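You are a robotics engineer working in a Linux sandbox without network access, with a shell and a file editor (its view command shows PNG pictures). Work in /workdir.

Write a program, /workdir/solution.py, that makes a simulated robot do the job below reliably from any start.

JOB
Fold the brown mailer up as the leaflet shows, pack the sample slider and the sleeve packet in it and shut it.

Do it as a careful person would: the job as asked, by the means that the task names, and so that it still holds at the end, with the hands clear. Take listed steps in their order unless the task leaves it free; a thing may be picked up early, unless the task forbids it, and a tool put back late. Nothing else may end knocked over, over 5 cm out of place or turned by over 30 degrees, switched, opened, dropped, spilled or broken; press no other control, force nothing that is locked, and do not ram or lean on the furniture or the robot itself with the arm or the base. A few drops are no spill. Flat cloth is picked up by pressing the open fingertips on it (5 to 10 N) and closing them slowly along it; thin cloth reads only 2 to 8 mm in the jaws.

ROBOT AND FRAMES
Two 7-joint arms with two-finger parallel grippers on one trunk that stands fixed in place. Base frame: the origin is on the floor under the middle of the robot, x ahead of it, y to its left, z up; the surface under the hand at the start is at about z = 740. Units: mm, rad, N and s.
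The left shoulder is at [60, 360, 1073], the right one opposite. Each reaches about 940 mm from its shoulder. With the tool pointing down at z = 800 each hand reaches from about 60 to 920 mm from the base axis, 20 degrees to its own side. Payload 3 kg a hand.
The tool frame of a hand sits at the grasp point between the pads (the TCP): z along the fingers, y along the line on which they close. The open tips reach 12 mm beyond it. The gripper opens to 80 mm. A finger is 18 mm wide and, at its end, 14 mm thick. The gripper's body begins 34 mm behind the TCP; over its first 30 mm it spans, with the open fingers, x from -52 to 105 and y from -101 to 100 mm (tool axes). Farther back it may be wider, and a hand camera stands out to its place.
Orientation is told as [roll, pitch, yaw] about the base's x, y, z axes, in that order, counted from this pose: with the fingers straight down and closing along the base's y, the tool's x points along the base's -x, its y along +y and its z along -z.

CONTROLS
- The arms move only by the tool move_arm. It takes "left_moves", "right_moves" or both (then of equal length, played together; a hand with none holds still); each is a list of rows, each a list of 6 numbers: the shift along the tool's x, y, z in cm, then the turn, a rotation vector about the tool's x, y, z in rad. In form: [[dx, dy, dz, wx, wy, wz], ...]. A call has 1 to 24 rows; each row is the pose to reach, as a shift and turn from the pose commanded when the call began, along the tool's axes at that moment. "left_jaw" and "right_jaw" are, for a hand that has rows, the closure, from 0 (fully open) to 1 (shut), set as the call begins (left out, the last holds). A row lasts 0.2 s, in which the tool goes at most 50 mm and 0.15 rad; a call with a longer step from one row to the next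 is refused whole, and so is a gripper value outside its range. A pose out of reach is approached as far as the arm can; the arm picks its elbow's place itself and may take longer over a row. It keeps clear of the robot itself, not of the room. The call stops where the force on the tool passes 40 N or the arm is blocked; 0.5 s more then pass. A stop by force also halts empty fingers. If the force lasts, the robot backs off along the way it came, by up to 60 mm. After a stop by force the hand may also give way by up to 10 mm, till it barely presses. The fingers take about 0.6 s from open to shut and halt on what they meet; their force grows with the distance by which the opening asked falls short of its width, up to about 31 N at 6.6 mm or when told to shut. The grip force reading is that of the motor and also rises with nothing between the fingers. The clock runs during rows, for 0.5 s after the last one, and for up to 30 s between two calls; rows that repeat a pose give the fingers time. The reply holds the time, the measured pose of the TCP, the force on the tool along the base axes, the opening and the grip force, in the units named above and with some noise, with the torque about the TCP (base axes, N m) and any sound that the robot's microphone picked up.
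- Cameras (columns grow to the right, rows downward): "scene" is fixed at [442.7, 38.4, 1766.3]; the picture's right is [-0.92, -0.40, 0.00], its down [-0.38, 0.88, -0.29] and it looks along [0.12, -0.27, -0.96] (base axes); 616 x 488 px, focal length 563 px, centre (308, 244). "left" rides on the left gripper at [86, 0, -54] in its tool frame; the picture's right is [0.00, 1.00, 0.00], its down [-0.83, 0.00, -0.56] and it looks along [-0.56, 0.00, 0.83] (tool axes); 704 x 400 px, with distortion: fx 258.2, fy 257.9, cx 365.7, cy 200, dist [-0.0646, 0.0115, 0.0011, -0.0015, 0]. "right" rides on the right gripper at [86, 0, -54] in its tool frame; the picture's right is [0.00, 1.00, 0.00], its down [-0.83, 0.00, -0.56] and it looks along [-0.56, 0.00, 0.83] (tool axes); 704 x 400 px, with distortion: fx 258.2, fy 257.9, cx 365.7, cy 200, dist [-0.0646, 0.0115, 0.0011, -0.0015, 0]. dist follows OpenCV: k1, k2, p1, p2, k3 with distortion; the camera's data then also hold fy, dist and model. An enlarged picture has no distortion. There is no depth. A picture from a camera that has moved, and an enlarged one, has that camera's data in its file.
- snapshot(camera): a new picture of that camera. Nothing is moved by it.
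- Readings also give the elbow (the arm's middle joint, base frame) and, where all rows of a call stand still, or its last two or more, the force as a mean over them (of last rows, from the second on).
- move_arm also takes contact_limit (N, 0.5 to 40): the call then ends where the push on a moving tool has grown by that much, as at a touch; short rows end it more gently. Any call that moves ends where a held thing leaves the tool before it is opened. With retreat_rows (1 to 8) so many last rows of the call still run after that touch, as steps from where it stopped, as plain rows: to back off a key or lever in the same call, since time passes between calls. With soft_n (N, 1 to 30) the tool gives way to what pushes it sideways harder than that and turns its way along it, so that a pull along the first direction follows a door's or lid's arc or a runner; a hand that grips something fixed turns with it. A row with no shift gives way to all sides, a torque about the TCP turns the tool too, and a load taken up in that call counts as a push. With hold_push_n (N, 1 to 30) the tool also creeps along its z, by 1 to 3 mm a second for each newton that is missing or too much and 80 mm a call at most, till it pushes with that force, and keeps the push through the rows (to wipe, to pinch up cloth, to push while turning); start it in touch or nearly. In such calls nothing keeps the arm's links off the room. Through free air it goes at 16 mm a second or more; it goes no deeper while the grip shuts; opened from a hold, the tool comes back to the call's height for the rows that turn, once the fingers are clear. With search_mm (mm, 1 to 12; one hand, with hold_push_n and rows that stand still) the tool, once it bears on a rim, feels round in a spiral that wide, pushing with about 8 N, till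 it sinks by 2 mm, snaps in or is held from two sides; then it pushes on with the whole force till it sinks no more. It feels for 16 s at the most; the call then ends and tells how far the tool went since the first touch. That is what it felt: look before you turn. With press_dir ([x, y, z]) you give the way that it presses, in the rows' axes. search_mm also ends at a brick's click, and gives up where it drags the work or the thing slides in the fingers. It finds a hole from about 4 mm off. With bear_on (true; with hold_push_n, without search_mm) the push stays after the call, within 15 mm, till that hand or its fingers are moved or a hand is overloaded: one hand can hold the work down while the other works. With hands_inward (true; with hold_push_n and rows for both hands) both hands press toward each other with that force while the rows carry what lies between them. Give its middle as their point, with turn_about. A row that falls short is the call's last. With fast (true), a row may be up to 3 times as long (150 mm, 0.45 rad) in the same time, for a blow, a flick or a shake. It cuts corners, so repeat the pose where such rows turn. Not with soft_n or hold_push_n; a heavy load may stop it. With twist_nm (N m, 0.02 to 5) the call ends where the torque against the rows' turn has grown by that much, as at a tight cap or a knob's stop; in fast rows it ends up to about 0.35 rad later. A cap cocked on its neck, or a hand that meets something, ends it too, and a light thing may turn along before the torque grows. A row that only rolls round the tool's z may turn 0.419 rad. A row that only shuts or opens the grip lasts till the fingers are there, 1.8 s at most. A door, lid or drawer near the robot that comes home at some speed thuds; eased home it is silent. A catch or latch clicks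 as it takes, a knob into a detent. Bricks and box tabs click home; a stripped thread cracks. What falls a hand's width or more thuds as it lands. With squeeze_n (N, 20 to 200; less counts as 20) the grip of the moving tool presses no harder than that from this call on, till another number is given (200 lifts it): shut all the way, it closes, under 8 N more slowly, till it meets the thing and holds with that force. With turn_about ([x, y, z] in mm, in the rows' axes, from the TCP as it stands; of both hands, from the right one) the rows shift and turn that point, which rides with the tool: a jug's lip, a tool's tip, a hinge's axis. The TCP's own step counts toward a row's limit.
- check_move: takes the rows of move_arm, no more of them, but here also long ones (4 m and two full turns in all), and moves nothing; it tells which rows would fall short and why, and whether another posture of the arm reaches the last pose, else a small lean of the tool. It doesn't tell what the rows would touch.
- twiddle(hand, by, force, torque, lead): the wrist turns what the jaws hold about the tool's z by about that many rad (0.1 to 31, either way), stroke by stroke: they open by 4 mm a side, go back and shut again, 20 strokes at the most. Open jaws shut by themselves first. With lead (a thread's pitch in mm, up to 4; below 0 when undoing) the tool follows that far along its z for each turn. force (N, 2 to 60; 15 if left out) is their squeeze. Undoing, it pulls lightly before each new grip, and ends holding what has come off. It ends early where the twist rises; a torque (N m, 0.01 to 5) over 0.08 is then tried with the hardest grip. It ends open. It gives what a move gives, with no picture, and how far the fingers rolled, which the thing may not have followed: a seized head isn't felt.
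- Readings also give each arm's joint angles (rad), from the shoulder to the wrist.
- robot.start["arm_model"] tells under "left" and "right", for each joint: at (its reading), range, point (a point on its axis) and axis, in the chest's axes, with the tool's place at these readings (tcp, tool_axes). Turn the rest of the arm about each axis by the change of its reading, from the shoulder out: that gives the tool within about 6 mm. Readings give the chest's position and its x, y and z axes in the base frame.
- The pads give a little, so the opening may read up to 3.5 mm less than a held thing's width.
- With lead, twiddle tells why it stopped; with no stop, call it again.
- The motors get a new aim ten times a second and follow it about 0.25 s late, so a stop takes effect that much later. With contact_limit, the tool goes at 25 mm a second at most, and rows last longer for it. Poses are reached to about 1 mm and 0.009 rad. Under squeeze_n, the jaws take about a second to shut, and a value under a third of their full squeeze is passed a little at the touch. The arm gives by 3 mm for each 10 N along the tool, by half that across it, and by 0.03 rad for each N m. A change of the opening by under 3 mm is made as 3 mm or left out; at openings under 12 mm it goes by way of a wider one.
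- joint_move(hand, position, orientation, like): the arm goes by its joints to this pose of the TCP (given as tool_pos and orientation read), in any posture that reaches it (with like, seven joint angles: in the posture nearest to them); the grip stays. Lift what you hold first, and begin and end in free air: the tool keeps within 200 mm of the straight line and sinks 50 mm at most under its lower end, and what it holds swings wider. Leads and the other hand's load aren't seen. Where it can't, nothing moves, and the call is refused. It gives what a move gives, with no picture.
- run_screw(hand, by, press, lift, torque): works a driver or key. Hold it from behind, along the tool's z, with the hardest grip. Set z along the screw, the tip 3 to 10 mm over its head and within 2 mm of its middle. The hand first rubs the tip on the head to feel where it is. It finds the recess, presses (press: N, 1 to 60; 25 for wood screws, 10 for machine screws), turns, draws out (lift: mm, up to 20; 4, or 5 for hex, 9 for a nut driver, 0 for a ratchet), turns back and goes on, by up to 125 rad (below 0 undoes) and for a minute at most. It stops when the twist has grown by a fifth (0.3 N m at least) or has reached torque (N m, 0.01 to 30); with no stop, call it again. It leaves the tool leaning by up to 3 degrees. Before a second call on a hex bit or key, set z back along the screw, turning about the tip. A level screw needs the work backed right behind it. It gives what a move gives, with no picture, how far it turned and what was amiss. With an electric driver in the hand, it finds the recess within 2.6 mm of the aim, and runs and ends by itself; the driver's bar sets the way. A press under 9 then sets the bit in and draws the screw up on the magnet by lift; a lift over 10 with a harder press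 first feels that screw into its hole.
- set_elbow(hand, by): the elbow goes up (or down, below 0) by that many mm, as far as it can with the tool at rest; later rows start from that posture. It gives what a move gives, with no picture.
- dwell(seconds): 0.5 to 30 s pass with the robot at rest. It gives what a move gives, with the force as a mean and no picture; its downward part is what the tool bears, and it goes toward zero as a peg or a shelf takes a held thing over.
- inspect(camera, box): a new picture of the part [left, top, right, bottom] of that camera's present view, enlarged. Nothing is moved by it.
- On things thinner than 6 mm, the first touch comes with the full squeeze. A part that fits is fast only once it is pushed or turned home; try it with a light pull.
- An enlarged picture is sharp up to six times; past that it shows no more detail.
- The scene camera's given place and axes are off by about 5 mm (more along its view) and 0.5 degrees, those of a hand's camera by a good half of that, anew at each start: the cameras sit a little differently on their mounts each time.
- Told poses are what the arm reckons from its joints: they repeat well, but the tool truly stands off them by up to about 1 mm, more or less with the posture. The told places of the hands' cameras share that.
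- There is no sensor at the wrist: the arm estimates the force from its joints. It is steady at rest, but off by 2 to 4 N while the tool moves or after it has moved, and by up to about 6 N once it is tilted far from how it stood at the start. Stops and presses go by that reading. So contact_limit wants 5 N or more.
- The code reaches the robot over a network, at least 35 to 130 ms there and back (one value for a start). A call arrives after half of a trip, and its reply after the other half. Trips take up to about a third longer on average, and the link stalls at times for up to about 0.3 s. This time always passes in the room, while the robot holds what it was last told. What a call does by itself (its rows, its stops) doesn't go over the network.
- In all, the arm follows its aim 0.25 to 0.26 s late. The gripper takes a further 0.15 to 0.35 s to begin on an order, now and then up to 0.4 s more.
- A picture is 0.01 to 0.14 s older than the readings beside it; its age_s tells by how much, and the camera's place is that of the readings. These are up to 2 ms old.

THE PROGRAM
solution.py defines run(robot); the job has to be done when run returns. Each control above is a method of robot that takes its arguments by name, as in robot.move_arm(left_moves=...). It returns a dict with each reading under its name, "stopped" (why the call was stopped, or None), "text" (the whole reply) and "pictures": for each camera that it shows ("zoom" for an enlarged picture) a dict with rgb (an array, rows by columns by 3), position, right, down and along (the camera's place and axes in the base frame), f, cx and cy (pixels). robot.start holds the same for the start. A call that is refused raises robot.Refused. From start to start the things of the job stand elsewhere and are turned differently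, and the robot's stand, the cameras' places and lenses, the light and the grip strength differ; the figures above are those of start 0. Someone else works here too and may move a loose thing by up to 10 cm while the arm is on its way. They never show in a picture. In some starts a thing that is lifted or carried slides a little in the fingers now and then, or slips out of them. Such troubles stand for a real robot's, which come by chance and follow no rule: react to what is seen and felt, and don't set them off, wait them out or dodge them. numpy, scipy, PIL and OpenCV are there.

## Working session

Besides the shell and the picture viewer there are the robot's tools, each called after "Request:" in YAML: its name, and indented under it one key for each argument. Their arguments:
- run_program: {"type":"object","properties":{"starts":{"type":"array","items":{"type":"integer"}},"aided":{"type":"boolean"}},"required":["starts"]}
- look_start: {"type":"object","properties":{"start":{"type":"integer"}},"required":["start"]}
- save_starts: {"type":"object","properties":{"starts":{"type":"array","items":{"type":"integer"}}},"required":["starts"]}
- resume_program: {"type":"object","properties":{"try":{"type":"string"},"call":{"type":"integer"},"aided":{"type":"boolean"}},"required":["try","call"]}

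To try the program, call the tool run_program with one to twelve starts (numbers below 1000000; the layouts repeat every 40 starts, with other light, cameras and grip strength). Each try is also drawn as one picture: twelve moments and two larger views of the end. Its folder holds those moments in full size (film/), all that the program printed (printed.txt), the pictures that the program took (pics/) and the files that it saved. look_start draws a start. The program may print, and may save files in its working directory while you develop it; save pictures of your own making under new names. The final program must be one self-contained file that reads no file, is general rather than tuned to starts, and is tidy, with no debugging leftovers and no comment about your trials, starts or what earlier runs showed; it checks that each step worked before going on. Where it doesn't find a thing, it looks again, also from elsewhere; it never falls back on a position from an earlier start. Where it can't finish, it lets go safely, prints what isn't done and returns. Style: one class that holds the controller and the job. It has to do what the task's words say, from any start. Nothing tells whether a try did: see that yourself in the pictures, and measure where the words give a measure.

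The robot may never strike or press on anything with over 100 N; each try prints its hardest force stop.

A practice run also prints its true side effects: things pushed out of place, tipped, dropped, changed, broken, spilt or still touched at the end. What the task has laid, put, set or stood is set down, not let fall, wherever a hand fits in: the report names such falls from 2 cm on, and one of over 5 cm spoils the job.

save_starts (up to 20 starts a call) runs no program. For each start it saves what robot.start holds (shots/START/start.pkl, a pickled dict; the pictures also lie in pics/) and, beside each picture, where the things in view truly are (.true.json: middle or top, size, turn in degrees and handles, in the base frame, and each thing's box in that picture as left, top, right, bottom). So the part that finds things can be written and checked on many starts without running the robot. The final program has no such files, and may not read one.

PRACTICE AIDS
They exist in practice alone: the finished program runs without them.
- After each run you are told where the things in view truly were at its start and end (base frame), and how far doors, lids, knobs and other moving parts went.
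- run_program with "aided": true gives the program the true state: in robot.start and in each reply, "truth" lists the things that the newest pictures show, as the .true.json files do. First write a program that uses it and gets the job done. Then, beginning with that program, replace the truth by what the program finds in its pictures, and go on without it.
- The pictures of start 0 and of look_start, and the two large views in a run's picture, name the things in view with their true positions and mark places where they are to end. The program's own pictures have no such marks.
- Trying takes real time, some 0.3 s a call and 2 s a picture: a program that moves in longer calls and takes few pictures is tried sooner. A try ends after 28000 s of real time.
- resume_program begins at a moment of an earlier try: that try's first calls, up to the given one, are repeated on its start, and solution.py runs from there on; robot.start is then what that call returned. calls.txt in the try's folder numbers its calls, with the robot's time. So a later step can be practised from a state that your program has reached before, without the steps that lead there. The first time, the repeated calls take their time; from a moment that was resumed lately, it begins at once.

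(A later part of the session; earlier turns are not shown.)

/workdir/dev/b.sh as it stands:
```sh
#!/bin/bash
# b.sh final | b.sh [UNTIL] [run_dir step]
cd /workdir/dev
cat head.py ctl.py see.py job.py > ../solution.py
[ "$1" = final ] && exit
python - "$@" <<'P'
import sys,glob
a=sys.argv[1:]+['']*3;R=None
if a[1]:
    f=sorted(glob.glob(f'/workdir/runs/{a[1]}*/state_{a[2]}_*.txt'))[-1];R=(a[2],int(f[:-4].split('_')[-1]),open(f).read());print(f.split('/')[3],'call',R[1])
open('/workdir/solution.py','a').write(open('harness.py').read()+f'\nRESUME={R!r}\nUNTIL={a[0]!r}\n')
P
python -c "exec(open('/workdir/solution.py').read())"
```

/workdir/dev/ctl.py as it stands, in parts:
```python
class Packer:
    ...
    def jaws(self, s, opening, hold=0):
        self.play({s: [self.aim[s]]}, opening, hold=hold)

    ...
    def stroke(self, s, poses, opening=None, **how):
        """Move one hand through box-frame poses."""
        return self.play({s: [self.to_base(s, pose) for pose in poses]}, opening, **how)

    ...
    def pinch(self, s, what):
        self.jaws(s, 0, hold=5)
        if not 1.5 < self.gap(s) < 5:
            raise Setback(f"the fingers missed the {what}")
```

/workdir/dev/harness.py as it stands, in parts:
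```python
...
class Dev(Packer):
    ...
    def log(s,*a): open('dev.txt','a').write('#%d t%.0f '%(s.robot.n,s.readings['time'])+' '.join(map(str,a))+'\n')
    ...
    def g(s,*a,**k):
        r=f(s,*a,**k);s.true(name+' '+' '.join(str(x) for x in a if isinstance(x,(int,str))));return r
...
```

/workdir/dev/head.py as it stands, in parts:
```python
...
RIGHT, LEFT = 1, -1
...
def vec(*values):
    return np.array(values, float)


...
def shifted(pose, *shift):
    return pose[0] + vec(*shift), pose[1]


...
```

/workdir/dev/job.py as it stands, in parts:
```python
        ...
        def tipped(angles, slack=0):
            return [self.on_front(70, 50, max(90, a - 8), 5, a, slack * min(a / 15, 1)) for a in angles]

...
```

```bash
cd /workdir; cat dev/job.py; cat dev/harness.py
```

```text
    def aim_camera(self, eye, target):
        """The hand's pose that puts its camera at eye with target in the clear part of the picture."""
        dx, dy, dz = target - eye
        tilt = np.degrees(np.arctan2(np.hypot(dx, dy), -dz))
        return reaching(eye, rot("z", np.degrees(np.arctan2(dy, dx))) @ facing(0, 22 - tilt), CAMERA)

    def overview(self, shift=(0, 0, 0)):
        """Both cameras' pictures of the whole table."""
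        poses = {s: [shifted(self.aim[s], 0, 0, max(TABLE + 180 - self.aim[s][0][2], 0)),
                     shifted((vec(420, -220 * s, TABLE + 500), facing(0, 6)), *shift)] for s in HAND}
        self.play(poses, 80)
        return [self.view(s) for s in HAND]

    def survey(self, *names):
        """Find things that lie flat anywhere on the table, from further places if need be."""
        missing = list(names)
        for shift in ((0, 0, 0), (110, 70, -70), (60, -110, -120), (-40, 0, 40)):
            views = self.overview(shift)
            if self.edge is None:
                self.read_table(views)
            for thing in list(missing):
                state = self.spot(views[0], thing) or self.spot(views[1], thing)
                if state:
                    self.things[thing] = self.fit(views, thing, state, LOOSE)[0]
                    missing.remove(thing)
            if not missing:
                return views
        raise Setback("cannot see the " + " or the ".join(missing))

    def calibrate(self):
        """Learn how the cameras sit on their mounts from views of the flat blank from several sides."""
        for _ in range(3):
            self.survey("mailer")
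            middle = self.to_base(RIGHT, (vec(0, 60, 0), np.eye(3)))[0]
            views = []
            for s in HAND:
                self.play({-s: [(vec(400, 400 * s, TABLE + 410), facing(0))]})
                for yaw, height, back in ((0, 380, 80), (70 * s, 330, 120), (-50 * s, 300, 26)):
                    eye = middle + rot("z", yaw) @ vec(-back, 0, height)
                    self.play({s: [self.aim_camera(eye, middle)]}, hold=2)
                    views.append(self.view(s))
            self.play({LEFT: [(vec(400, 400, TABLE + 410), facing(0))]})
            state, _ = self.fit(views, "mailer", self.box, LOOSE, calibrate=True, reaches=(10, 6, 4, 3, 3))
            if all(self.fit([view], "mailer", state, dict(x=0.1), reaches=(3,))[1] > 0.7 for view in views):
                return
            self.mount = {s: np.zeros(6) for s in HAND}
        raise Setback("the pictures of the blank do not agree")

    def inspect(self, **folds):
        """Look at the mailer with the free hands and bring its pose and folds up to date.
        folds: what has changed since the last look, as name=(expected angle, spread)."""
        origin = self.frame()[0]
        views = []
        for s in HAND:
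            if s != self.holder:
                eye = vec(max(origin[0], 430) - 120, origin[1] - 270 * s, TABLE + 370)
                self.withdraw(s)
                self.swing_arm(s, self.aim_camera(eye, origin + [0, 0, 50]))
                self.jaws(s, 80)
                views.append(self.view(s))
        spread = dict({name: 2 for name in LOOKS["mailer"][0] if name != "floor"}, **LOOSE)
        guess = dict(self.box)
        for name, (angle, width) in folds.items():
            guess[name.replace("_", " ")], spread[name.replace("_", " ")] = angle, width
        state, share = self.fit(views, "mailer", guess, spread, reaches=(14, 10, 6, 4, 3))
        self.things["mailer"] = state
        return views, share

    # The slider and the packet

    def pick_up(self, thing):
        """Take an item across its width, by its upper half, and lift it a little. Returns the hand."""
        for _ in range(5):
            s = RIGHT if self.things[thing]["y"] < 0 else LEFT
            self.play({s: [self.over(thing, 200), self.over(thing, 110)]}, 80, hold=1)
            state = self.spot(self.view(s), thing)
            if not state:
                self.survey(thing)
                continue
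            known, self.things[thing] = self.things[thing], state
            if np.hypot(state["x"] - known["x"], state["y"] - known["y"]) > 15:
                continue
            self.play({s: [self.over(thing, 110), self.over(thing, 38)]})
            if self.play({s: [self.over(thing, 20)]}, step=4, may_stop=True, contact_limit=10):
                self.jaws(s, 0, hold=4)
                self.play({s: [self.over(thing, 30)]}, step=5, may_stop=True)
                if self.carries(s):
                    return s
            self.jaws(s, 80, hold=2)
            self.play({s: [shifted(self.aim[s], 0, 0, 90)]})
        raise Setback(f"cannot pick up the {thing}")

    def over(self, thing, height):
        state = self.things[thing]
        return vec(state["x"], state["y"], TABLE + height), rot("z", wrap(state["yaw"], 180)) @ facing(0, -5)

    def carries(self, s):
        return 38 < self.gap(s) < 48

    def keep_out(self, xs, ys):
        """The parts of the table that the blank and the hands will sweep."""
        mask = np.zeros((len(xs), len(ys)), np.uint8)

        def cover(points):
            cells = (np.asarray(points)[:, 1::-1] - [ys[0], xs[0]]) / (xs[1] - xs[0])
            cv2.fillPoly(mask, [np.round(cells).astype(np.int32)], 1)

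        turn = self.turn_left()
        for t in np.linspace(0, 1, 40):
            state = self.on_the_way(turn * t, min(2 * t, 1))
            for panel, axes, shift in zip(LOOKS["mailer"][0].values(), *self.placed("mailer", state)):
                cover(np.c_[panel[3], np.zeros(len(panel[3]))] @ axes.T + shift)
        goal = vec(state["x"], state["y"])
        cover(goal + rectangle(-32, 32, -345, 345))
        cover(goal + rectangle(-110, 170, -215, 215))
        return ndimage.distance_transform_edt(mask == 0) * (xs[1] - xs[0]) < 22

    def clear_away(self, thing, views):
        """Move an item to the nearest bare place if it lies in the way. Returns whether it did."""
        xs, ys = np.arange(self.edge - 60, self.edge + 480, 4), np.arange(-700, 700, 4)
        state = self.things[thing]
        offsets = np.stack(np.meshgrid(*[np.arange(-60, 61, 4)] * 2, [0], indexing="ij"), -1)[:, :, 0]
        footprint = (np.abs(offsets @ rot("z", state["yaw"]))[..., :2] <= LOOKS[thing][0]["body"][3][2]).all(-1)
        distance = np.hypot(xs[:, None] - state["x"], ys - state["y"])
        swept = ndimage.binary_dilation(self.keep_out(xs, ys), footprint)
        if not swept.flat[distance.argmin()]:
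            return False
        view = views[int(state["y"] > 0)]
        rgb = self.from_above(view, view["rgb"], xs, ys) * self.balance[view["hand"]]
        grey = rgb.mean(2) / np.median(rgb[20:100, 70:-70].mean(2))
        bare = (np.abs(np.log(grey + 0.01)) < 0.45) & (np.ptp(rgb, axis=2) < 0.2 * rgb.max(2)) | (distance < 70)
        bare[xs < self.edge + 5] = False
        taken = swept | ndimage.binary_dilation(~ndimage.median_filter(bare, 3), footprint)
        cost = np.where(ndimage.binary_dilation(taken, iterations=5) | (xs[:, None] > self.edge + 300), np.inf, distance)
        if np.isinf(cost.min()):
            raise Setback(f"there is no room to put the {thing} aside")
        row, column = np.unravel_index(cost.argmin(), cost.shape)
        s = self.pick_up(thing)
        self.things[thing].update(x=xs[row], y=ys[column])
        if self.play({s: [self.over(thing, 30)]}, step=20, may_stop=True):
            self.play({s: [self.over(thing, 19.5)]}, step=2.5, may_stop=True, contact_limit=8)
        self.jaws(s, 80, hold=2)
        return True

    def pack(self, thing):
        half = ITEMS[thing]
        s = self.pick_up(thing)
        axes = facing(FORWARD, 0, 5)
        x = 34 * half * s
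        self.stroke(s, [(vec(250, -12, 30), axes), (vec(190, -12, 30), axes), (vec(190, -12, 96), axes),
                        (vec(x, -12, 96), axes), (vec(x, 2, 96), axes), (vec(x, 2, 48), axes)], step=20)
        self.stroke(s, [(vec(x, 2, 35.5), axes)], step=3, may_stop=True, contact_limit=10)
        self.jaws(s, 52, hold=3)
        self.stroke(s, [(vec(x, 2, 90), axes), (vec(x, -14, 110), axes), (vec(250, -14, 140), axes)], step=20)

    # Bringing the blank to the table's edge

    def turn_left(self):
        return wrap(-90 - self.box["yaw"])

    def on_the_way(self, turn, share):
        """The blank turned about its centre of mass, which has gone that share of the way to its goal."""
        now = vec(self.box["x"], self.box["y"]) + (rot("z", self.box["yaw"]) @ [0, 62, 0])[:2]
        yaw = self.box["yaw"] + turn
        x, y = now + (vec(self.edge + 138, 0) - now) * share - (rot("z", yaw) @ [0, 62, 0])[:2]
        return dict(x=x, y=y, yaw=yaw)

    def herd(self):
        """Slide and turn the blank with a fingertip in each of two opposite notches of its outline."""
        def notch(state, corner, clearance):
            axes = rot("z", state["yaw"])
            reach = vec(139.7, 55.5) + clearance + TIP[:2] @ np.abs(axes[:2, :2])
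            return vec(state["x"], state["y"], TABLE + TIP[2]) + axes @ vec(*(corner * reach), 0)

        def tips(state, clearance, heights):
            return {s: (notch(state, corner * s, clearance) + [0, 0, heights[s]], facing(0)) for s in HAND}

        def visit(stops, **how):
            self.play({s: [stop[s] for stop in stops] for s in HAND}, **how)

        wanted, choices = self.turn_left(), []
        for corner in (vec(1, 1), vec(1, -1), vec(-1, 1), vec(-1, -1)):
            slant = wrap(self.box["yaw"] + np.degrees(np.arctan2(66 * corner[1], 150 * corner[0])) + 90)
            if abs(slant) <= 78:
                turn = np.clip(slant + wanted, -78, 78) - slant
                choices.append(((round(abs(wanted - turn)), max(abs(slant), abs(slant + turn))), turn, corner))
        _, turn, corner = min(choices, key=lambda choice: choice[0])
        start = self.box
        visit([{s: (vec(start["x"], start["y"] - 250 * s, TABLE + 180), facing(0)) for s in HAND},
               tips(start, 12, {RIGHT: 110, LEFT: 110})])
        state, share = self.fit([self.view(s) for s in HAND], "mailer", start, LOOSE)
        if share < 0.6 or np.hypot(state["x"] - start["x"], state["y"] - start["y"]) > 6:
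            return
        start = self.things["mailer"] = state
        visit([tips(start, 12, {RIGHT: 10, LEFT: 10})], opening=0)
        heights = {RIGHT: 1.3, LEFT: 1.3}

        def skim(states, clearance, **how):
            visit([tips(state, clearance, heights) for state in states], **how)
            for s in HAND:
                heights[s] += 0.8 * (TABLE + TIP[2] + 1.3 - self.pose(s)[0][2])

        skim([start], 12)
        skim([start], 12)
        skim([start], 1, step=4)
        end = self.on_the_way(turn, 1)
        travel = np.radians(abs(turn)) * 200 + np.hypot(end["x"] - start["x"], end["y"] - start["y"])
        legs = int(travel / 40) + 1
        for leg in range(legs):
            fractions = (leg + np.arange(1, 5) / 4) / legs
            skim([self.on_the_way(turn * t, min(t * (2 if abs(turn) > 40 else 1), 1)) for t in fractions], 1)
        visit([tips(end, 5, {RIGHT: 13, LEFT: 13}), tips(end, 5, {RIGHT: 110, LEFT: 110})])

    def lay_out(self):
        """Lay the blank with its lid away from the robot and its front wall over the table's edge."""
        for _ in range(12):
            views = self.survey("mailer", *ITEMS)
            if any(self.clear_away(thing, views) for thing in ITEMS):
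                continue
            if abs(self.turn_left()) < 2.5 and abs(self.box["x"] - self.edge - 76) < 6 and abs(self.box["y"]) < 12:
                return
            self.herd()
        raise Setback("cannot bring the blank to the table's edge")

    # Folding

    @staticmethod
    def on_front(x, depth, wall=90, lean=0, floor=0, slack=0):
        """A grip on the front wall, depth from its crease, while the floor is tipped up about the back crease."""
        (cf, sf), (cw, sw) = cos_sin(floor), cos_sin(wall)
        place = vec(x, 54 - (108 - slack) * cf - depth * cw, CARD / 2 + (108 - slack) * sf + depth * sw)
        return place, facing(OUTWARD, lean, 90 - wall)

    def raise_walls(self):
        """Lift the front wall where it overhangs, then tip the floor over by it to break the back crease."""
        def under(angle, radius=62.3):
            (c, n), late = cos_sin(angle), np.clip(angle / 36 - 1, 0, 1)
            point = 70, -54 - radius * c - 1.5 * n, 1.5 + radius * n - 1.5 * c
            return reaching(point, facing(OUTWARD, 20 * late - 15, 30 * (1 - late)), (0, 40, -3 - 4 * late))

        def tipped(angles, slack=0):
            return [self.on_front(70, 50, max(90, a - 8), 5, a, slack * min(a / 15, 1)) for a in angles]

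        self.inspect()
        pin, prop = facing(OUTWARD, 20, 0.4), facing(OUTWARD, 30)
        self.approach(LEFT, (vec(35, 58, 80), pin))
        self.approach(RIGHT, shifted(under(0, 75), 0, 0, 70), WRIST_ROLLED)
        self.press(LEFT, (35, 58), pin, 22, 80)
        self.stroke(RIGHT, [under(0, 75), under(-8, 75), under(-8)], step=20)
        self.stroke(RIGHT, [under(angle) for angle in range(0, 73, 6)], step=8)
        self.stroke(RIGHT, tipped([0]), 40, step=8)
        self.pinch(RIGHT, "front wall")
        self.holder = RIGHT
        self.stroke(LEFT, [(vec(35, 58, 35), pin), (vec(60, 200, 45), prop)], 20)
        self.press(LEFT, (60, 200), prop, 15, 0)
        self.stroke(RIGHT, tipped(range(8, 113, 8), 1))
        self.stroke(LEFT, [(vec(60, 200, 22), prop), (vec(70, 222, 30), prop), (vec(250, 222, 110), prop)])
        self.stroke(RIGHT, tipped(range(118, 143, 6), 1))
        self.wait(9)
        self.stroke(RIGHT, tipped(range(140, -1, -10)))
        self.bear(RIGHT)
        self.inspect(front=(90, 2), back=(82, 8))

    def fold_ears(self, s):
        """Sweep one side's two ears inward with a fingertip and hold each until its crease has set."""
        def front(x, y, z=32):
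            return reaching((x, y, z), facing(FORWARD), (0, 46.5, 8))

        def behind(x, y, z=28):
            return reaching((x, y, z), facing(OUTWARD, 38), (0, -21.5, 8))

        def back(x, y, z=33):
            return reaching((x, y, z), facing(FORWARD, 0, 22), (0, 46.5, 8))

        self.approach(s, front(165, -80, 100))
        self.stroke(s, [front(*p) for p in ((165, -80), (126, -75), (124, -50), (114, -33), (98, -24), (78, -20),
                                            (60, -21), (50, -26))], step=10)
        self.wait(3)
        self.stroke(s, [front(*p) for p in ((60, -21), (78, -20), (98, -22), (125, -22), (190, -22, 90))], step=15)
        self.stroke(s, [behind(190, 88, 90)], 30)
        self.stroke(s, [behind(*p) for p in ((170, 88), (126, 88), (126, 60), (120, 40), (111, 20), (140, 30),
                                             (180, 40))], step=12)
        self.stroke(s, [behind(200, 30, 80), back(175, 30, 70)], 80)
        self.stroke(s, [back(*p) for p in ((158, 30), (155, 60), (138, 58), (124, 40), (106, 24), (92, 20), (78, 22),
                                           (62, 30), (52, 38))], step=10)
        self.wait(3)
        self.stroke(s, [back(*p) for p in ((62, 30), (78, 22), (102, 18), (125, 18), (190, 20, 90))], step=15)
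        self.inspect(**{HAND[s] + "_front_ear": (75, 15), HAND[s] + "_back_ear": (75, 15)})

    def tilt_front(self, angle):
        """Turn the held front wall inward about its crease."""
        start, count = self.here(self.holder), int(np.ceil(abs(angle) / 4))
        self.stroke(self.holder, [turned(start, "x", -angle * (i + 1) / count, (0, -54, 0)) for i in range(count)])
        self.box["front"] += angle

    def hand_over(self, grip):
        """The free hand takes the front wall and the other lets go."""
        s = -self.holder
        self.approach(s, shifted(grip, 15, 0, 80))
        self.jaws(s, 16)
        self.stroke(s, [shifted(grip, 0, 0, 55), grip], step=15)
        self.pinch(s, "front wall")
        self.holder, old = s, self.here(-s)
        self.jaws(-s, 16)
        self.stroke(-s, [shifted(old, 0, 0, 60), shifted(old, 150, 0, 110)])
        self.bear(s)

    def square_up(self, s):
        """Pull the back wall upright by a lid wing and lean the front wall in, so that the ears clamp it."""
        def hook(x, y, z=84):
            return reaching((x, y, z), facing(INWARD, 72), (0, 40, 8))

        self.approach(s, hook(190, 105))
        self.stroke(s, [hook(107, 105), hook(107, 43)], step=12)
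        self.tilt_front(7.5)
        self.stroke(s, [hook(*p) for p in ((107, 75), (122, 100, 110), (122, 145, 115), (122, 120, 115),
                                           (190, 120, 115))], step=15)

    def fold_side(self, s):
        """Raise an outer wall, roll the inner wall over the ears and press its tabs into the floor."""
        def lower_tip(x, z, lean, opening):
            return reaching((x, 0, z), facing(FORWARD, lean), (0, -opening / 2, TIP[2]))

        def arc(angle, radius=110):
            c, n = cos_sin(angle)
            return lower_tip(93.3 + radius * c + 2 * n, 1.5 + radius * n - 2 * c, 40, 80)

        grip = self.to_box(-s, self.pose(-s))[0], self.here(-s)[1]
        self.approach(s, lower_tip(260, 80, 40, 80))
        self.stroke(-s, [turned(grip, "y", angle, (93.3, 0, 0)) for angle in (0, 2, 4, 6, 8)])
        self.stroke(s, [lower_tip(250, 16, 40, 80), lower_tip(205, 16, 40, 80)], step=15)
        self.stroke(-s, [turned(grip, "y", angle, (93.3, 0, 0)) for angle in (6, 4, 2, 0)])
        self.bear(-s, 12)
        self.stroke(s, [arc(angle) for angle in (20, 35, 50, 65, 80, 95)], step=15)
        self.wait(2)
        self.stroke(s, [arc(75), arc(55, 112), lower_tip(185, 130, 40, 80), lower_tip(240, 130, 40, 80)], step=20)
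        self.stroke(s, [lower_tip(240, 50, 55, 42)], 42, hold=3)
        clicks = self.clicks
        self.stroke(s, [lower_tip(*p, 42) for p in ((190, 41, 55), (96, 41, 55), (95.5, 40, 40), (95.5, 40, 12),
                                                    (95.5, 36, 0), (95.5, 23, 0))], step=10, turn=4.6)
        for opening in (32, 22, 12):
            self.stroke(s, [lower_tip(95.5, 23, 0, opening)], opening, hold=3)
        self.stroke(s, [lower_tip(95, 23, 0, 9.8)], 0, hold=4)
        if s == RIGHT:
            self.tilt_front(-3)
        self.jaws(s, 8.5, hold=5)
        self.stroke(s, [lower_tip(95, 14, 0, 9.8)], step=1.3)
        self.stroke(s, [lower_tip(95, 23, 0, 9.8)], step=4)
        self.jaws(s, 24)
        self.stroke(s, [lower_tip(95, 100, 0, 9.8), lower_tip(200, 130, 0, 9.8)])
        if self.clicks < clicks + 2:
            raise Setback(f"the {HAND[s]} wall's tabs did not click home")
        self.box.update({HAND[s] + " " + name: angle for name, angle in (
            ("outer", 90), ("top", 81), ("inner", 99), ("front ear", 90), ("back ear", 90))}, front=90, back=89)

    def take_front(self, s):
        """Grip the finished box by its front wall, coming in ahead of the lid's wings."""
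        grip = self.on_front(30, 50)
        self.approach(s, (vec(170, -112, 95), grip[1]))
        self.stroke(s, [shifted(grip, 0, -58, 41), shifted(grip, 0, -22, 38), shifted(grip, 0, -22, 0), grip], step=20)
        self.pinch(s, "front wall")
        self.holder = s
        self.bear(s)

    def let_go(self):
        s, self.holder = self.holder, None
        grip = self.here(s)
        self.jaws(s, 80, hold=3)
        self.stroke(s, [shifted(grip, 0, -22, 4), shifted(grip, 0, -22, 42), shifted(grip, 0, -58, 48)], step=20)
        self.withdraw(s)

    def fold_wing(self, s):
        """Sweep a wing forward and in, then pinch it flat against the lid so that it stays square."""
        def finger(x, y, opening=48):
            return reaching((x, y, 124), facing(INWARD, 80), (0, -opening / 2, TIP[2]))

        self.take_front(-s)
        self.approach(s, finger(190, 105))
        self.jaws(s, 48)
        self.stroke(s, [finger(*p) for p in ((120, 100), (118, 50), (104, 32), (84, 24), (64, 23), (50, 32),
                                             (47, 36))], step=10)
        self.stroke(s, [finger(47, 43, 17)], 17, hold=3)
        self.wait(2.5)
        self.stroke(s, [finger(47, 36)], 48, hold=2)
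        self.stroke(s, [finger(64, 23), finger(100, 23), finger(190, 23)], step=15)
        self.withdraw(s)

    def turn_box(self):
        """Turn the held box so that its back faces the other hand."""
        s = self.holder
        self.bear(s, 3)
        start, origin = self.aim[s], self.frame()[0]
        shift = vec(max(490 - origin[0], 0), -origin[1], 0)
        self.play({s: [shifted(turned(start, "z", 90 * s * t, origin), *shift * t) for t in np.arange(1, 16) / 15]})
        self.box.update(x=origin[0] + shift[0], y=0, yaw=wrap(self.box["yaw"] + 90 * s))

    @staticmethod
    def along_tuck(lid, tuck, distance, off=0):
        """A point that far along the tuck from its crease, and off its middle plane to the outside."""
        (cl, sl), (c, n) = cos_sin(lid), cos_sin(lid + tuck)
        return vec(0, 54 - 104.5 * sl - distance * n + off * c, 64.5 + 104.5 * cl + distance * c + off * n)

    def fold_tuck(self, s):
        def grip(lid, tuck, distance=52):
            return self.along_tuck(lid, tuck, distance), facing(INWARD, 0, lid + tuck)

        self.approach(s, grip(0, 0, 110))
        self.stroke(s, [grip(0, 0)], step=15)
        self.pinch(s, "tuck")
        self.stroke(s, [grip(-min(6, angle / 5), angle) for angle in range(7, 92, 7)])
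        self.wait(9)
        self.stroke(s, [grip(-4, angle) for angle in range(85, 50, -8)])
        self.jaws(s, 48)
        self.stroke(s, [grip(-4, 53, 110)], step=15)

    def back_up(self, s):
        """Set two fingertips against the back wall, so that the box cannot slide away."""
        axes = rot("z", 90) @ facing(INWARD, 74)
        self.approach(s, (vec(0, 120, 90), axes), ELBOW_OUT)
        self.stroke(s, [(vec(0, 95, 52), axes), (vec(0, 68.3, 52), axes)], step=8)

    def close_lid(self, s):
        """Lower the lid with one fingertip curling the tuck in behind the front wall and the other on top."""
        opening = 32

        def straddle(lid, tuck, pitch=12):
            axes = facing(INWARD, 0, pitch)
            c, n = cos_sin(min(lid + tuck - pitch, 90))
            lid_normal = vec(0, *cos_sin(lid))
            root = self.along_tuck(lid, tuck, 0, CARD / 2)
            along = self.along_tuck(lid, tuck, 1, CARD / 2) - root
            deepest = (CARD / 2 - (root + opening * axes[:, 1] - [0, 54, 64.5]) @ lid_normal) / (along @ lid_normal)
            point = self.along_tuck(lid, tuck, min(38 - TIP[1] * n, deepest), CARD / 2 + TIP[1] * c)
            return reaching(point, axes, (0, -opening / 2, TIP[2]))

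        def on_lid(lid, y, pitch=0):
            c, n = cos_sin(lid)
            point = 0, y, 64.5 + ((54 - y) * c + CARD / 2) / n
            return reaching(point, facing(INWARD, 0, pitch), (0, opening / 2, TIP[2]))

        self.stroke(s, [shifted(straddle(0, 53), 0, -10, 45)], opening)
        self.stroke(s, [shifted(straddle(0, 53), 0, -6, 8)])
        self.stroke(s, [straddle(*p) for p in ((0, 53), (5, 59), (12, 70), (20, 82), (28, 93), (36, 103), (44, 112),
                                               (52, 119, 14), (58, 119, 18), (64, 114, 20), (70, 108, 20))], step=5)
        for point in ((72, -16, 12), (76, -22, 4), (82, -25), (87, -25), (92, -25)):
            self.stroke(s, [on_lid(*point)], step=3, may_stop=True) or self.stroke(s, [on_lid(*point)], step=3)
        self.wait(8)
        self.stroke(s, [shifted(self.here(s), 0, 0, 8), shifted(self.here(s), 0, 0, 70)], step=10)
        self.stroke(-s, [shifted(self.here(-s), 0, 40, 0), shifted(self.here(-s), 0, 70, 100)])

    # The job

    def prepare(self):
        for s in HAND:
            self.swing_arm(s, (vec(420, -220 * s, TABLE + 500), facing(0, 6)))
        self.calibrate()

    def left_ears(self):
        self.fold_ears(LEFT)
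        self.tilt_front(-5)
        self.hand_over(self.on_front(76, 29.5, 85))
        self.inspect()

    def right_ears(self):
        self.fold_ears(RIGHT)

    def right_side(self):
        self.square_up(RIGHT)
        self.fold_side(RIGHT)
        self.inspect()

    def left_side(self):
        self.hand_over(self.on_front(70, 50, 90, 5))
        self.inspect()
        self.fold_side(LEFT)
        self.let_go()

    def pack_items(self):
        for thing in ITEMS:
            self.inspect()
            self.pack(thing)

    def wings(self):
        self.inspect()
        self.fold_wing(LEFT)
        self.let_go()
        self.inspect(left_wing=(91, 6))
        self.fold_wing(RIGHT)
        self.turn_box()
        self.let_go()
        self.inspect(right_wing=(91, 6))

    def shut(self):
        self.back_up(RIGHT)
        self.fold_tuck(LEFT)
        self.close_lid(LEFT)
        self.inspect(lid=(90, 5), tuck=(90, 2))

    def steps(self):
        return [self.prepare, self.lay_out, self.raise_walls, self.left_ears, self.right_ears, self.right_side,
                self.left_side, self.pack_items, self.wings, self.shut]

    def run(self):
        for step in self.steps():
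            step()


def run(robot):
    Packer(robot).run()


# ---- development harness
import pickle, traceback, base64, zlib
SHORT=lambda k:k.replace('brown mailer ','').replace('wall top','top').replace(' wall','').replace(' flap','').replace('lid wing','wing').replace('brown ','').replace('sample ','').replace('sleeve ','')
ABBR=lambda k:k.replace('right ','R').replace('left ','L').replace('front ear','fe').replace('back ear','be')
class Counting:
    def __init__(s,r,n): s.r=r;s.n=n;s.start=r.start;s.Refused=r.Refused
    def __getattr__(s,k):
        def f(**a):
            out=getattr(s.r,k)(**a);s.n+=1;return out
        return f
class Dev(Packer):
    def __init__(s,robot,n=0):
        s.T={};s.seen={};s.saved=[];super().__init__(Counting(robot,n));s.keep(dict(robot.start,text=''))
    def log(s,*a): open('dev.txt','a').write('#%d t%.0f '%(s.robot.n,s.readings['time'])+' '.join(map(str,a))+'\n')
    def keep(s,r):
        super().keep(r)
        for t in r.get('truth') or []: s.T[SHORT(t['name'])]=dict(t,at=s.readings['time'])
        if 'left_elbow' in r: open('log.txt','a').write(json.dumps(dict({k:r[k] for k in r if k.startswith(('left_','right_','time'))},n=s.robot.n,truth={SHORT(t['name']):t.get('now',t.get('centre',[])+[t.get('yaw')]) for t in r.get('truth') or []}))+'\n')
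        for l in r['text'].split('\n'):
            if l.startswith(('stopped','heard')) or 'short by' in l: s.log('  !',l[:170])
        return r
    def true(s,tag):
        A={k:v['now'] for k,v in s.T.items() if 'now' in v and abs(v['now']-s.seen.get(k,0))>1.5};s.seen.update(A)
        e=''
        if 'mailer' in s.T and 'mailer' in s.things:
            t=s.T['mailer'];d=s.frame()[1].T@(vec(*t['centre'])-s.frame()[0]);e='true-est(%.1f %.1f z%.0f %.1f)'%(*d,wrap(t['yaw']-s.box['yaw']))
        s.log(tag,e,' '.join('%s=%.0f'%(ABBR(k),v) for k,v in A.items()),*['%s%s'%(k[0].upper(),np.round(np.r_[s.frame()[1].T@(vec(*s.T[k]['centre'])-vec(*s.T['mailer']['centre'])),wrap(s.T[k]['yaw']-s.T['mailer']['yaw'],180)]).astype(int).tolist()) for k in ITEMS if k in s.T and tag.startswith(('pack','clear','close'))])
    def view(s,h):
        v=super().view(h);s.saved.append(dict(view={k:x for k,x in v.items() if k!='rgb'},n=s.robot.n,truth=dict(s.T),state=dict(s.things.get('mailer',{})),mount=dict(s.mount),balance=dict(s.balance),edge=s.edge,holder=s.holder));pickle.dump(s.saved,open('views.pkl','wb'));return v
    def inspect(s,*a,**k):
        r=super().inspect(*a,**k)
        s.log('    look',' '.join('%s=%.0f(%s)'%(ABBR(n),v,'%.0f'%s.T[n]['now'] if n in s.T else '?') for n,v in s.box.items() if n not in LOOSE and (n.replace(' ','_') in k or (n in s.T and abs(v-s.T[n]['now'])>4))),'share %.2f'%r[1]);return r
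    def dump(s,name):
        open('state_%s_%d.txt'%(name,s.robot.n),'w').write(base64.b64encode(zlib.compress(pickle.dumps({k:v for k,v in vars(s).items() if k not in('robot','readings','saved','T')}))).decode())
import json
def _wrap(name):
    f=getattr(Dev,name)
    def g(s,*a,**k):
        r=f(s,*a,**k);s.true(name+' '+' '.join(str(x) for x in a if isinstance(x,(int,str))));return r
    setattr(Dev,name,g)
for _n in 'calibrate survey herd pick_up pack inspect pinch raise_walls hand_over square_up fold_side take_front let_go fold_wing turn_box back_up fold_tuck close_lid'.split():
    if hasattr(Dev,_n): _wrap(_n)
def run(robot):
    c=Dev(robot,RESUME[1] if RESUME else 0);steps=c.steps()
    if RESUME:
        vars(c).update(pickle.loads(zlib.decompress(base64.b64decode(RESUME[2]))));steps=steps[[f.__name__ for f in steps].index(RESUME[0]):]
    try:
        for f in steps:
            c.dump(f.__name__);c.log('==',f.__name__,'edge',c.edge);f()
            if f.__name__==UNTIL: break
        print('OK')
    except Exception as e:
        tb=traceback.extract_tb(e.__traceback__);m='FAILED %r at %s'%(e,' > '.join('%s:%d'%(t.name,t.lineno) for t in tb if t.name not in('g','run','f')));c.true(m);print(m)
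```

Request:
run_program:
  starts: [6]
  aided: true

```text
start 6: the program ran to its end; ended at 156 s after 97 calls; force stops 1, the hardest at 40 N; side effects: sample box is still touched; picture: runs/053_start6/film.png
truly, at the start (base frame, mm): brown mailer middle [496.0, 14.0, 741.0], turned 90.0 degrees; sample slider middle [631.0, 370.0, 749.0], turned -123.0 degrees; brown mailer inside top [492.0, 14.0, 743.0], turned 90.0 degrees; sleeve packet middle [674.0, -159.0, 749.0], turned -146.0 degrees; brown mailer left front ear middle [580.0, -100.0, 741.0], turned to -0.0 degrees (shut 90.0, open 0.0); brown mailer left wall top middle [496.0, -146.0, 741.0], turned to 0.0 degrees (shut 90.0, open 0.0); brown mailer left inner wall middle [496.0, -180.0, 741.0], turned to 0.0 degrees (shut 90.0, open 0.0); brown mailer left outer wall middle [496.0, -111.0, 741.0], turned to -0.0 degrees (shut 90.0, open 0.0); brown mailer front wall middle [581.0, 14.0, 741.0], turned to 0.0 degrees (shut 90.0, open 0.0); brown mailer left back ear middle [412.0, -100.0, 741.0], turned to 0.0 degrees (shut 90.0, open 0.0); brown mailer right inner wall middle [496.0, 208.0, 741.0], turned to 0.0 degrees (shut 90.0, open 0.0); brown mailer right wall top middle [496.0, 174.0, 741.0], turned to 0.0 degrees (shut 90.0, open 0.0); brown mailer right front ear middle [580.0, 128.0, 741.0], turned to -0.0 degrees (shut 90.0, open 0.0); brown mailer right outer wall middle [496.0, 139.0, 741.0], turned to -0.0 degrees (shut 90.0, open 0.0); brown mailer back wall middle [410.0, 14.0, 741.0], turned to -0.0 degrees (shut 90.0, open 0.0); brown mailer right back ear middle [412.0, 128.0, 741.0], turned to -0.0 degrees (shut 90.0, open 0.0)
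truly, at the end (base frame, mm): brown mailer middle [442.0, 1.0, 742.0], turned -83.0 degrees; sample slider middle [631.0, 370.0, 749.0], turned -123.0 degrees; brown mailer inside top [446.0, 1.0, 743.0], turned -83.0 degrees; sleeve packet middle [644.0, -269.0, 749.0], turned -147.0 degrees; brown mailer back wall middle [527.0, 12.0, 741.0], turned to -0.0 degrees (shut 90.0, open 0.0); brown mailer right front ear middle [379.0, -122.0, 760.0], turned to 1.0 degrees (shut 90.0, open 0.0); brown mailer front wall middle [364.0, -9.0, 760.0], turned to 36.5 degrees (shut 90.0, open 0.0); brown mailer left back ear middle [511.0, 125.0, 742.0], turned to 1.2 degrees (shut 90.0, open 0.0); brown mailer right outer wall middle [458.0, -123.0, 742.0], turned to 0.0 degrees (shut 90.0, open 0.0); brown mailer left outer wall middle [426.0, 125.0, 742.0], turned to 0.2 degrees (shut 90.0, open 0.0); brown mailer right wall top middle [463.0, -158.0, 742.0], turned to 0.1 degrees (shut 90.0, open 0.0); brown mailer lid middle [610.0, 23.0, 742.0], turned to 0.0 degrees (shut 90.0, open 0.0); brown mailer left wall top middle [422.0, 159.0, 742.0], turned to 0.1 degrees (shut 90.0, open 0.0); brown mailer right back ear middle [540.0, -101.0, 742.0], turned to 0.1 degrees (shut 90.0, open 0.0); brown mailer left lid wing middle [597.0, 127.0, 742.0], turned to 0.3 degrees (shut 90.0, open 0.0); brown mailer left front ear middle [350.0, 104.0, 759.0], turned to 0.0 degrees (shut 90.0, open 0.0)
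truly, parts that move: brown mailer left front ear turns from 90 (shut) to 0 (open) degrees: -0 at the start, -0 to -0 on the way, 0 at the end; brown mailer left wall top turns from 90 (shut) to 0 (open) degrees: 0 at the start, 0 to 0.1 on the way, 0.1 at the end; brown mailer left inner wall turns from 90 (shut) to 0 (open) degrees: 0 at the start, 0 to 0 on the way, 0 at the end; brown mailer left outer wall turns from 90 (shut) to 0 (open) degrees: -0 at the start, -0 to 0.2 on the way, 0.2 at the end; brown mailer front wall turns from 90 (shut) to 0 (open) degrees: 0 at the start, 0 to 68.1 on the way, 36.5 at the end; brown mailer left back ear turns from 90 (shut) to 0 (open) degrees: 0 at the start, 0 to 1.4 on the way, 1.2 at the end; brown mailer right inner wall turns from 90 (shut) to 0 (open) degrees: 0 at the start, 0 to 0 on the way, 0 at the end; brown mailer right wall top turns from 90 (shut) to 0 (open) degrees: 0 at the start, 0 to 0.1 on the way, 0.1 at the end
FAILED Setback('stopped in row 3 (right hand): the force on the tool passed its limit at 40 N (the readings are from after the stop); the commanded pose is now the measured one') at raise_walls:716 > stroke:213 > play:178
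```

```bash
cd /workdir; cat runs/053_start6/dev.txt; tail -5 runs/053_start6/calls.txt | cut -c1-200; grep -n "def backfold" -A32 dev/st.py
```

```text
#0 t0 == prepare edge None
#5 t4 survey mailer true-est(-2.8 2.0 z1 0.3) 
#20 t34 calibrate  true-est(-2.8 2.0 z1 0.3) 
#20 t34 == lay_out edge 344.0
#23 t38 survey mailer slider packet true-est(-1.1 0.6 z1 0.2) 
#29 t50 pick_up packet true-est(-1.1 0.6 z1 0.2) 
#35 t58 survey mailer slider packet true-est(-1.1 0.5 z1 0.2) 
#54 t86 herd  true-est(-75.1 25.6 z2 -100.9) 
#57 t89 survey mailer slider packet true-est(-0.4 -1.0 z2 0.4) 
#74 t114 herd  true-est(-60.8 49.0 z2 -77.6) 
#77 t118 survey mailer slider packet true-est(1.3 -0.3 z2 0.5) 
#77 t118 == g edge 344.0
#85 t130     look  share 1.00
#85 t130 inspect  true-est(0.2 -0.1 z2 0.4) 
#97 t156   ! stopped in row 3 (right hand): the force on the tool passed its limit at 40 N (the readings are from after the stop); the commanded pose is now the measured one
#97 t156 FAILED Setback('stopped in row 3 (right hand): the force on the tool passed its limit at 40 N (the readings are from after the stop); the commanded pose is now the measured one') at raise_walls:716 > stroke:213 > play:178 true-est(-1.6 20.0 z2 6.4) front=38
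93 146.4 s move_arm
94 149.0 s move_arm
95 150.8 s move_arm
96 154.4 s move_arm
97 155.6 s move_arm
36:def backfold(c):
37-    def edge(a,r=62.3):
38-        ca,sa=cs(a);k=np.clip((a-36)/36,0,1);R=rot('x',30*(1-k))@lean(20*k-15)
39-        return V(70,-54-r*ca-1.5*sa,1.5+r*sa-1.5*ca)-R@V(0,40,-3-4*k),R
40-    H=rot('x',.4)@lean(20);jump(c,-1,V(35,58,80),H);jump(c,1,edge(0,75)[0]+V(0,0,70),edge(0)[1],like=[.5,.6,0,2.5,-1.5,.9,.7])
41-    jaw(c,-1,0);jaw(c,1,0);press(c,-1,(35,58,3),H,22,half=53)
42-    path(c,1,[edge(0,75),edge(-8,75),edge(-8)],step=20);c.note('at')
43-    trace(c,1,[edge(a) for a in range(0,73,6)],'lifted',step=8)
44-    path(c,1,[grip()],jaw=.5,step=8);path(c,1,[grip()],jaw=1,hold=4);c.note('pinch');c.view(90,5,tag='pinch');assert c.last['right_finger_gap']>1.5
45-    path(c,-1,[(V(35,58,35),H),(V(60,200,45),lean(30))],jaw=0.75);press(c,-1,(60,200,3),lean(30),15)
46-    path(c,1,[grip(t,max(90,t-8),comp=min(1,t/15)) for t in range(8,113,8)]);c.note('112');c.view(90,5,tag='112')
47-    path(c,-1,[(V(60,200,22),lean(30)),(V(70,222,30),lean(30)),(V(250,222,110),lean(30))])
48-    path(c,1,[grip(t,max(90,t-8),comp=1) for t in range(118,143,6)]);c.note('145');c.view(90,5,tag='145')
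49-    c.take(c.r.dwell(seconds=9))
50-    path(c,1,[grip(t,max(90,t-8),comp=0) for t in list(range(140,0,-10))]+[grip()]);bear(c,1);c.note('back');c.view(90,5,tag='back');c.setbox()
51-def ok(c,**k):
52-    for n,v in k.items(): assert c.truth[n.replace('_',' ')]['now']>v,n
53-def trace(c,s,poses,tag,**k):
54-    if tag not in TRACE: path(c,s,poses,**k);return c.note(tag)
55-    for i,p in enumerate(poses): path(c,s,[p],**k);c.note(tag+str(i));c.view(VIEW[0]*s,VIEW[1],tag=tag+str(i),span=VIEW[2])
56-import os
57-BIAS=float(os.environ.get('BIAS',3))
58-TRACE=os.environ.get('TRACE','shut down off').split();VIEW=eval(os.environ.get('VIEW','(60,50,400)'))
59-def bear(c,s,n=10):
60-    "lower the hand until it bears on the work with about n newtons"
61-    h=HN[s]
62-    for _ in range(5):
63-        p,R=c.cmd[h];e=(c.pose(h)[0]-p)[2]*2.8
64-        if abs(e-n)<2.5: break
65-        c.go({h:[(p-V(0,0,min(4,(n-e)/2.8)),R)]},step=1.3)
66-def ears(c,s):
67-    g=lambda x,y,z=32:tip((x,y,z),U0,46.5)
68-    jump(c,s,*g(165,-80,100));jaw(c,s,0)
```

View /workdir/runs/053_start6/film.png

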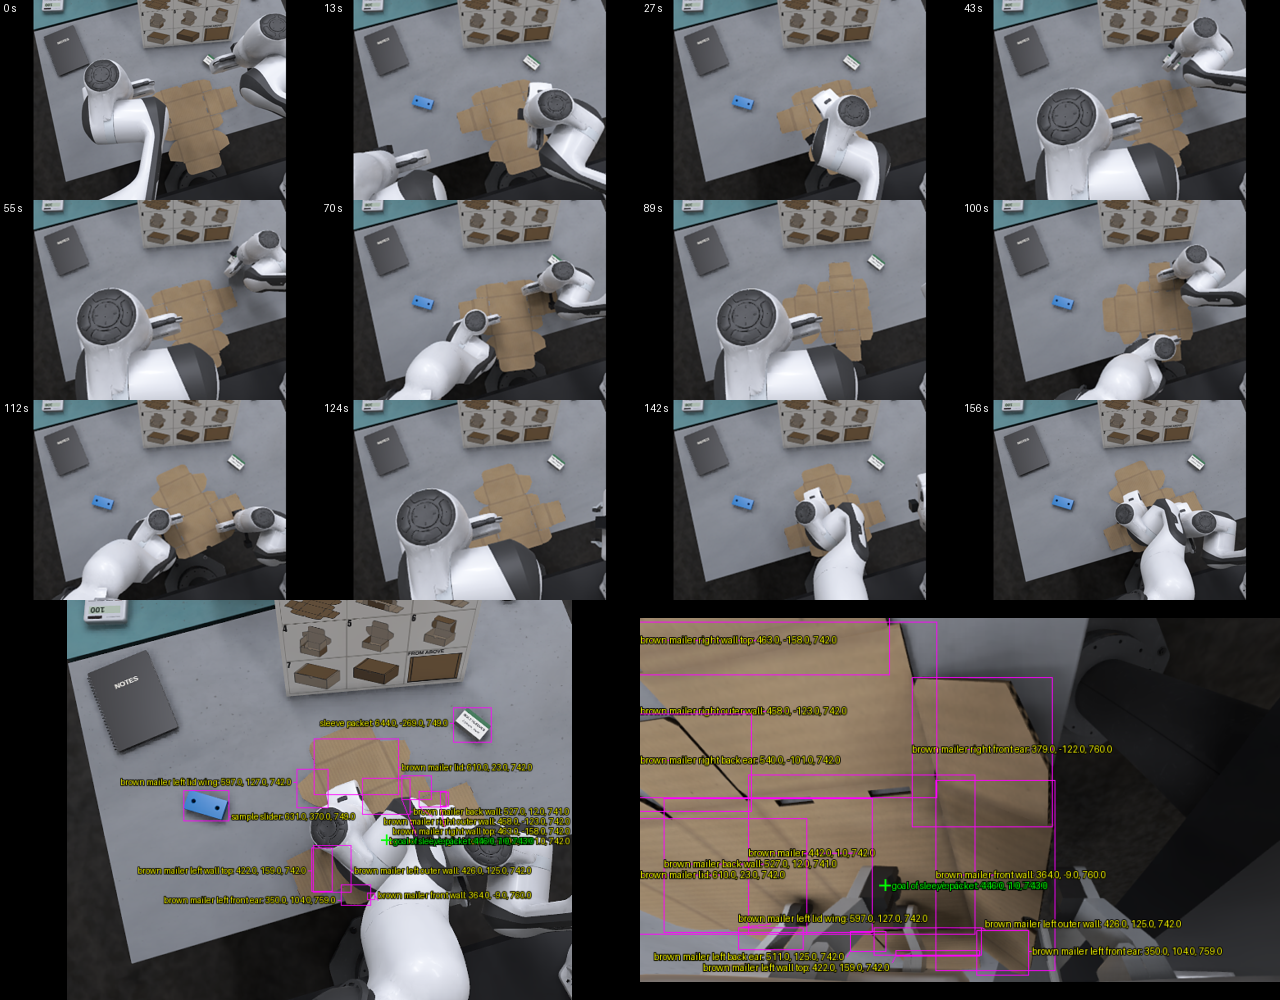

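```bash
cd /workdir; cat > dev/lg.py <<'E'
import sys,json,glob,numpy as np
d=sorted(glob.glob(f'/workdir/runs/{sys.argv[1]}*'))[-1];a,b=int(sys.argv[2]),int(sys.argv[3]);keys=sys.argv[4:]
for l in open(d+'/log.txt'):
    r=json.loads(l)
    if a<=r['n']<=b:
        f=lambda k:np.round(r[k]).astype(int).tolist()
        print(r['n'],'L',f('left_tool_pos'),f('left_wrist_force'),'%.1f'%r['left_finger_gap'],'R',f('right_tool_pos'),f('right_wrist_force'),'%.1f'%r['right_finger_gap'],*[r['truth'].get(k.replace('_',' ')) for k in keys])
E
python dev/lg.py 053 85 97 mailer front; sed -n 1,35p dev/st.py
```

```text
86 L [430, 289, 960] [-2, -2, 3] 79.9 R [348, -178, 1089] [1, -1, -1] 79.9 [422.0, -1.0, 742.0, -89.0] -0.0
87 L [430, 289, 960] [1, 0, 2] 79.9 R [348, -178, 1089] [2, -1, -1] 79.9 [422.0, -1.0, 742.0, -89.0] -0.0
88 L [479, 35, 820] [-2, -1, 2] 79.9 R [348, -178, 1089] [1, 0, -1] 79.9 [422.0, -1.0, 742.0, -89.0] -0.0
89 L [479, 35, 820] [-1, 0, 1] 79.9 R [430, -291, 960] [2, 0, -2] 79.9 [422.0, -1.0, 742.0, -89.0] -0.0
90 L [479, 35, 820] [-1, -1, 1] 79.9 R [430, -291, 960] [-2, 0, -2] 79.9 [422.0, -1.0, 742.0, -89.0] -0.0
91 L [479, 36, 820] [0, -1, 1] 79.9 R [330, -72, 827] [0, 1, -2] 79.9 [422.0, -1.0, 742.0, -89.0] -0.0
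92 L [480, 34, 770] [1, 0, 3] 79.9 R [330, -73, 827] [0, 1, -2] 79.9 [422.0, -1.0, 742.0, -89.0] -0.0
93 L [480, 35, 761] [-1, 0, 4] 79.9 R [330, -72, 827] [-1, 1, -2] 79.9 [422.0, -1.0, 742.0, -89.0] -0.0
94 L [480, 35, 757] [-5, 2, 22] 79.9 R [330, -72, 828] [-1, 1, -2] 79.9 [422.0, -1.0, 741.0, -89.0] -0.0
95 L [480, 35, 757] [-5, 2, 22] 79.9 R [343, -73, 749] [-1, 0, -1] 79.9 [422.0, -1.0, 741.0, -89.0] -0.0
96 L [482, 35, 757] [-1, 0, 19] 79.9 R [386, -70, 794] [-4, -1, 3] 79.9 [424.0, -2.0, 741.0, -88.0] 68.1
97 L [482, 35, 758] [1, 0, 2] 79.9 R [380, -72, 793] [1, 0, 0] 67.5 [442.0, 1.0, 742.0, -83.0] 38.1
def D(a): return np.radians(a)
def cs(a): return np.cos(D(a)),np.sin(D(a))
def V(*a): return np.array(a,float)
HN={1:'right',-1:'left'}
def mirror(s,p,R):
    M=np.diag([s,1.,1.]);return M@np.array(p,float),M@R@np.diag([1.,s,1.])
def path(c,s,poses,jaw=None,**k):
    "poses are given for the right hand, in the box frame"
    h=HN[s];return c.go({h:[c.P(*mirror(s,p,R)) for p,R in poses]},jaws={} if jaw is None else {h:jaw},**k)
def station(c,s):
    h=HN[s];p,R=c.cmd[h];st=V(max(c.pb[0],430),c.pb[1]-290*s,960)
    if np.linalg.norm(p-st)>1: c.go({h:[(V(p[0],p[1],max(p[2],850)),R),(st,R)]})
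    return st
def jump(c,s,p,R,**k):
    "by way of a station high up at the side, where the arm takes a good posture"
    st=station(c,s);c.jm(HN[s],st,c.P(*mirror(s,p,R))[1],**k);path(c,s,[(V(p[0],p[1],max(p[2],110)),R),(p,R)])
DOWN=frame([0,0,-1],[1,0,0])          # closing along box y, camera outward
def lean(a): return rot('y',a)@DOWN   # wrist leans outward
def wallgrip(th,psi,x=55,r=52,beta=0,dz=0,comp=0):
    "hand on the front wall while the floor stands at th about the back crease"
    ct,st=cs(th);cp,sp=cs(psi)
    q=V(x,54-(108-comp)*ct-r*cp,1.5+dz+(108-comp)*st+r*sp)
    return q,rot('x',90-psi)@lean(beta)
def drop(R):
    "how far the closed fingertips reach below the TCP"
    return abs(R[2,0])*8.9+abs(R[2,1])*13+abs(R[2,2])*12.3
def press(c,s,p,R,n=12,half=13):
    "bear down on the card at p"
    h=HN[s];p=V(*p)+V(0,0,abs(R[2,0])*8.9+abs(R[2,1])*half+abs(R[2,2])*12.3)
    path(c,s,[(p+V(0,0,12),R)]);path(c,s,[(p+V(0,0,3),R)],step=5)
    path(c,s,[(p-V(0,0,n/2.8),R)],step=1.2)
def jaw(c,s,v): c.go({HN[s]:[c.cmd[HN[s]]]},jaws={HN[s]:v})
U0=frame([0,0,-1],[0,-1,0])           # closing along box x, camera to the front
def tip(p,R,y): return V(*p)-R@V(0,y,8),R
def grip(th=0,psi=90,comp=0,dz=0): return wallgrip(th,psi,70,50,5,dz,comp)
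```

```bash
cd /workdir; python - <<'E'
import re
p='dev/job.py';s=open(p).read()
s=s.replace('''        self.stroke(RIGHT, tipped([0]), 40, step=8)
        self.pinch(RIGHT, "front wall")
        self.holder = RIGHT
        self.stroke(LEFT, [(vec(35, 58, 35), pin), (vec(60, 200, 45), prop)], 20)
''','''        for opening, y in ((56, 10), (28, 0)):
            self.jaws(RIGHT, opening)
            self.stroke(RIGHT, [shifted(tipped([0])[0], 0, y, 0)], step=8)
        self.pinch(RIGHT, "front wall")
        self.holder = RIGHT
        self.stroke(LEFT, [(vec(35, 58, 35), pin)])
        self.stroke(LEFT, [(vec(60, 200, 45), prop)], 20)
''')
open(p,'w').write(s)
p='dev/harness.py';s=open(p).read()
s=s.replace("    setattr(Dev,name,g)","    g.__name__=name;setattr(Dev,name,g)")
open(p,'w').write(s)
E
mv runs/053_start6/state_g_77.txt runs/053_start6/state_raise_walls_77.txt; dev/b.sh "" 053 raise_walls
```

```text
053_start6 call 77
```

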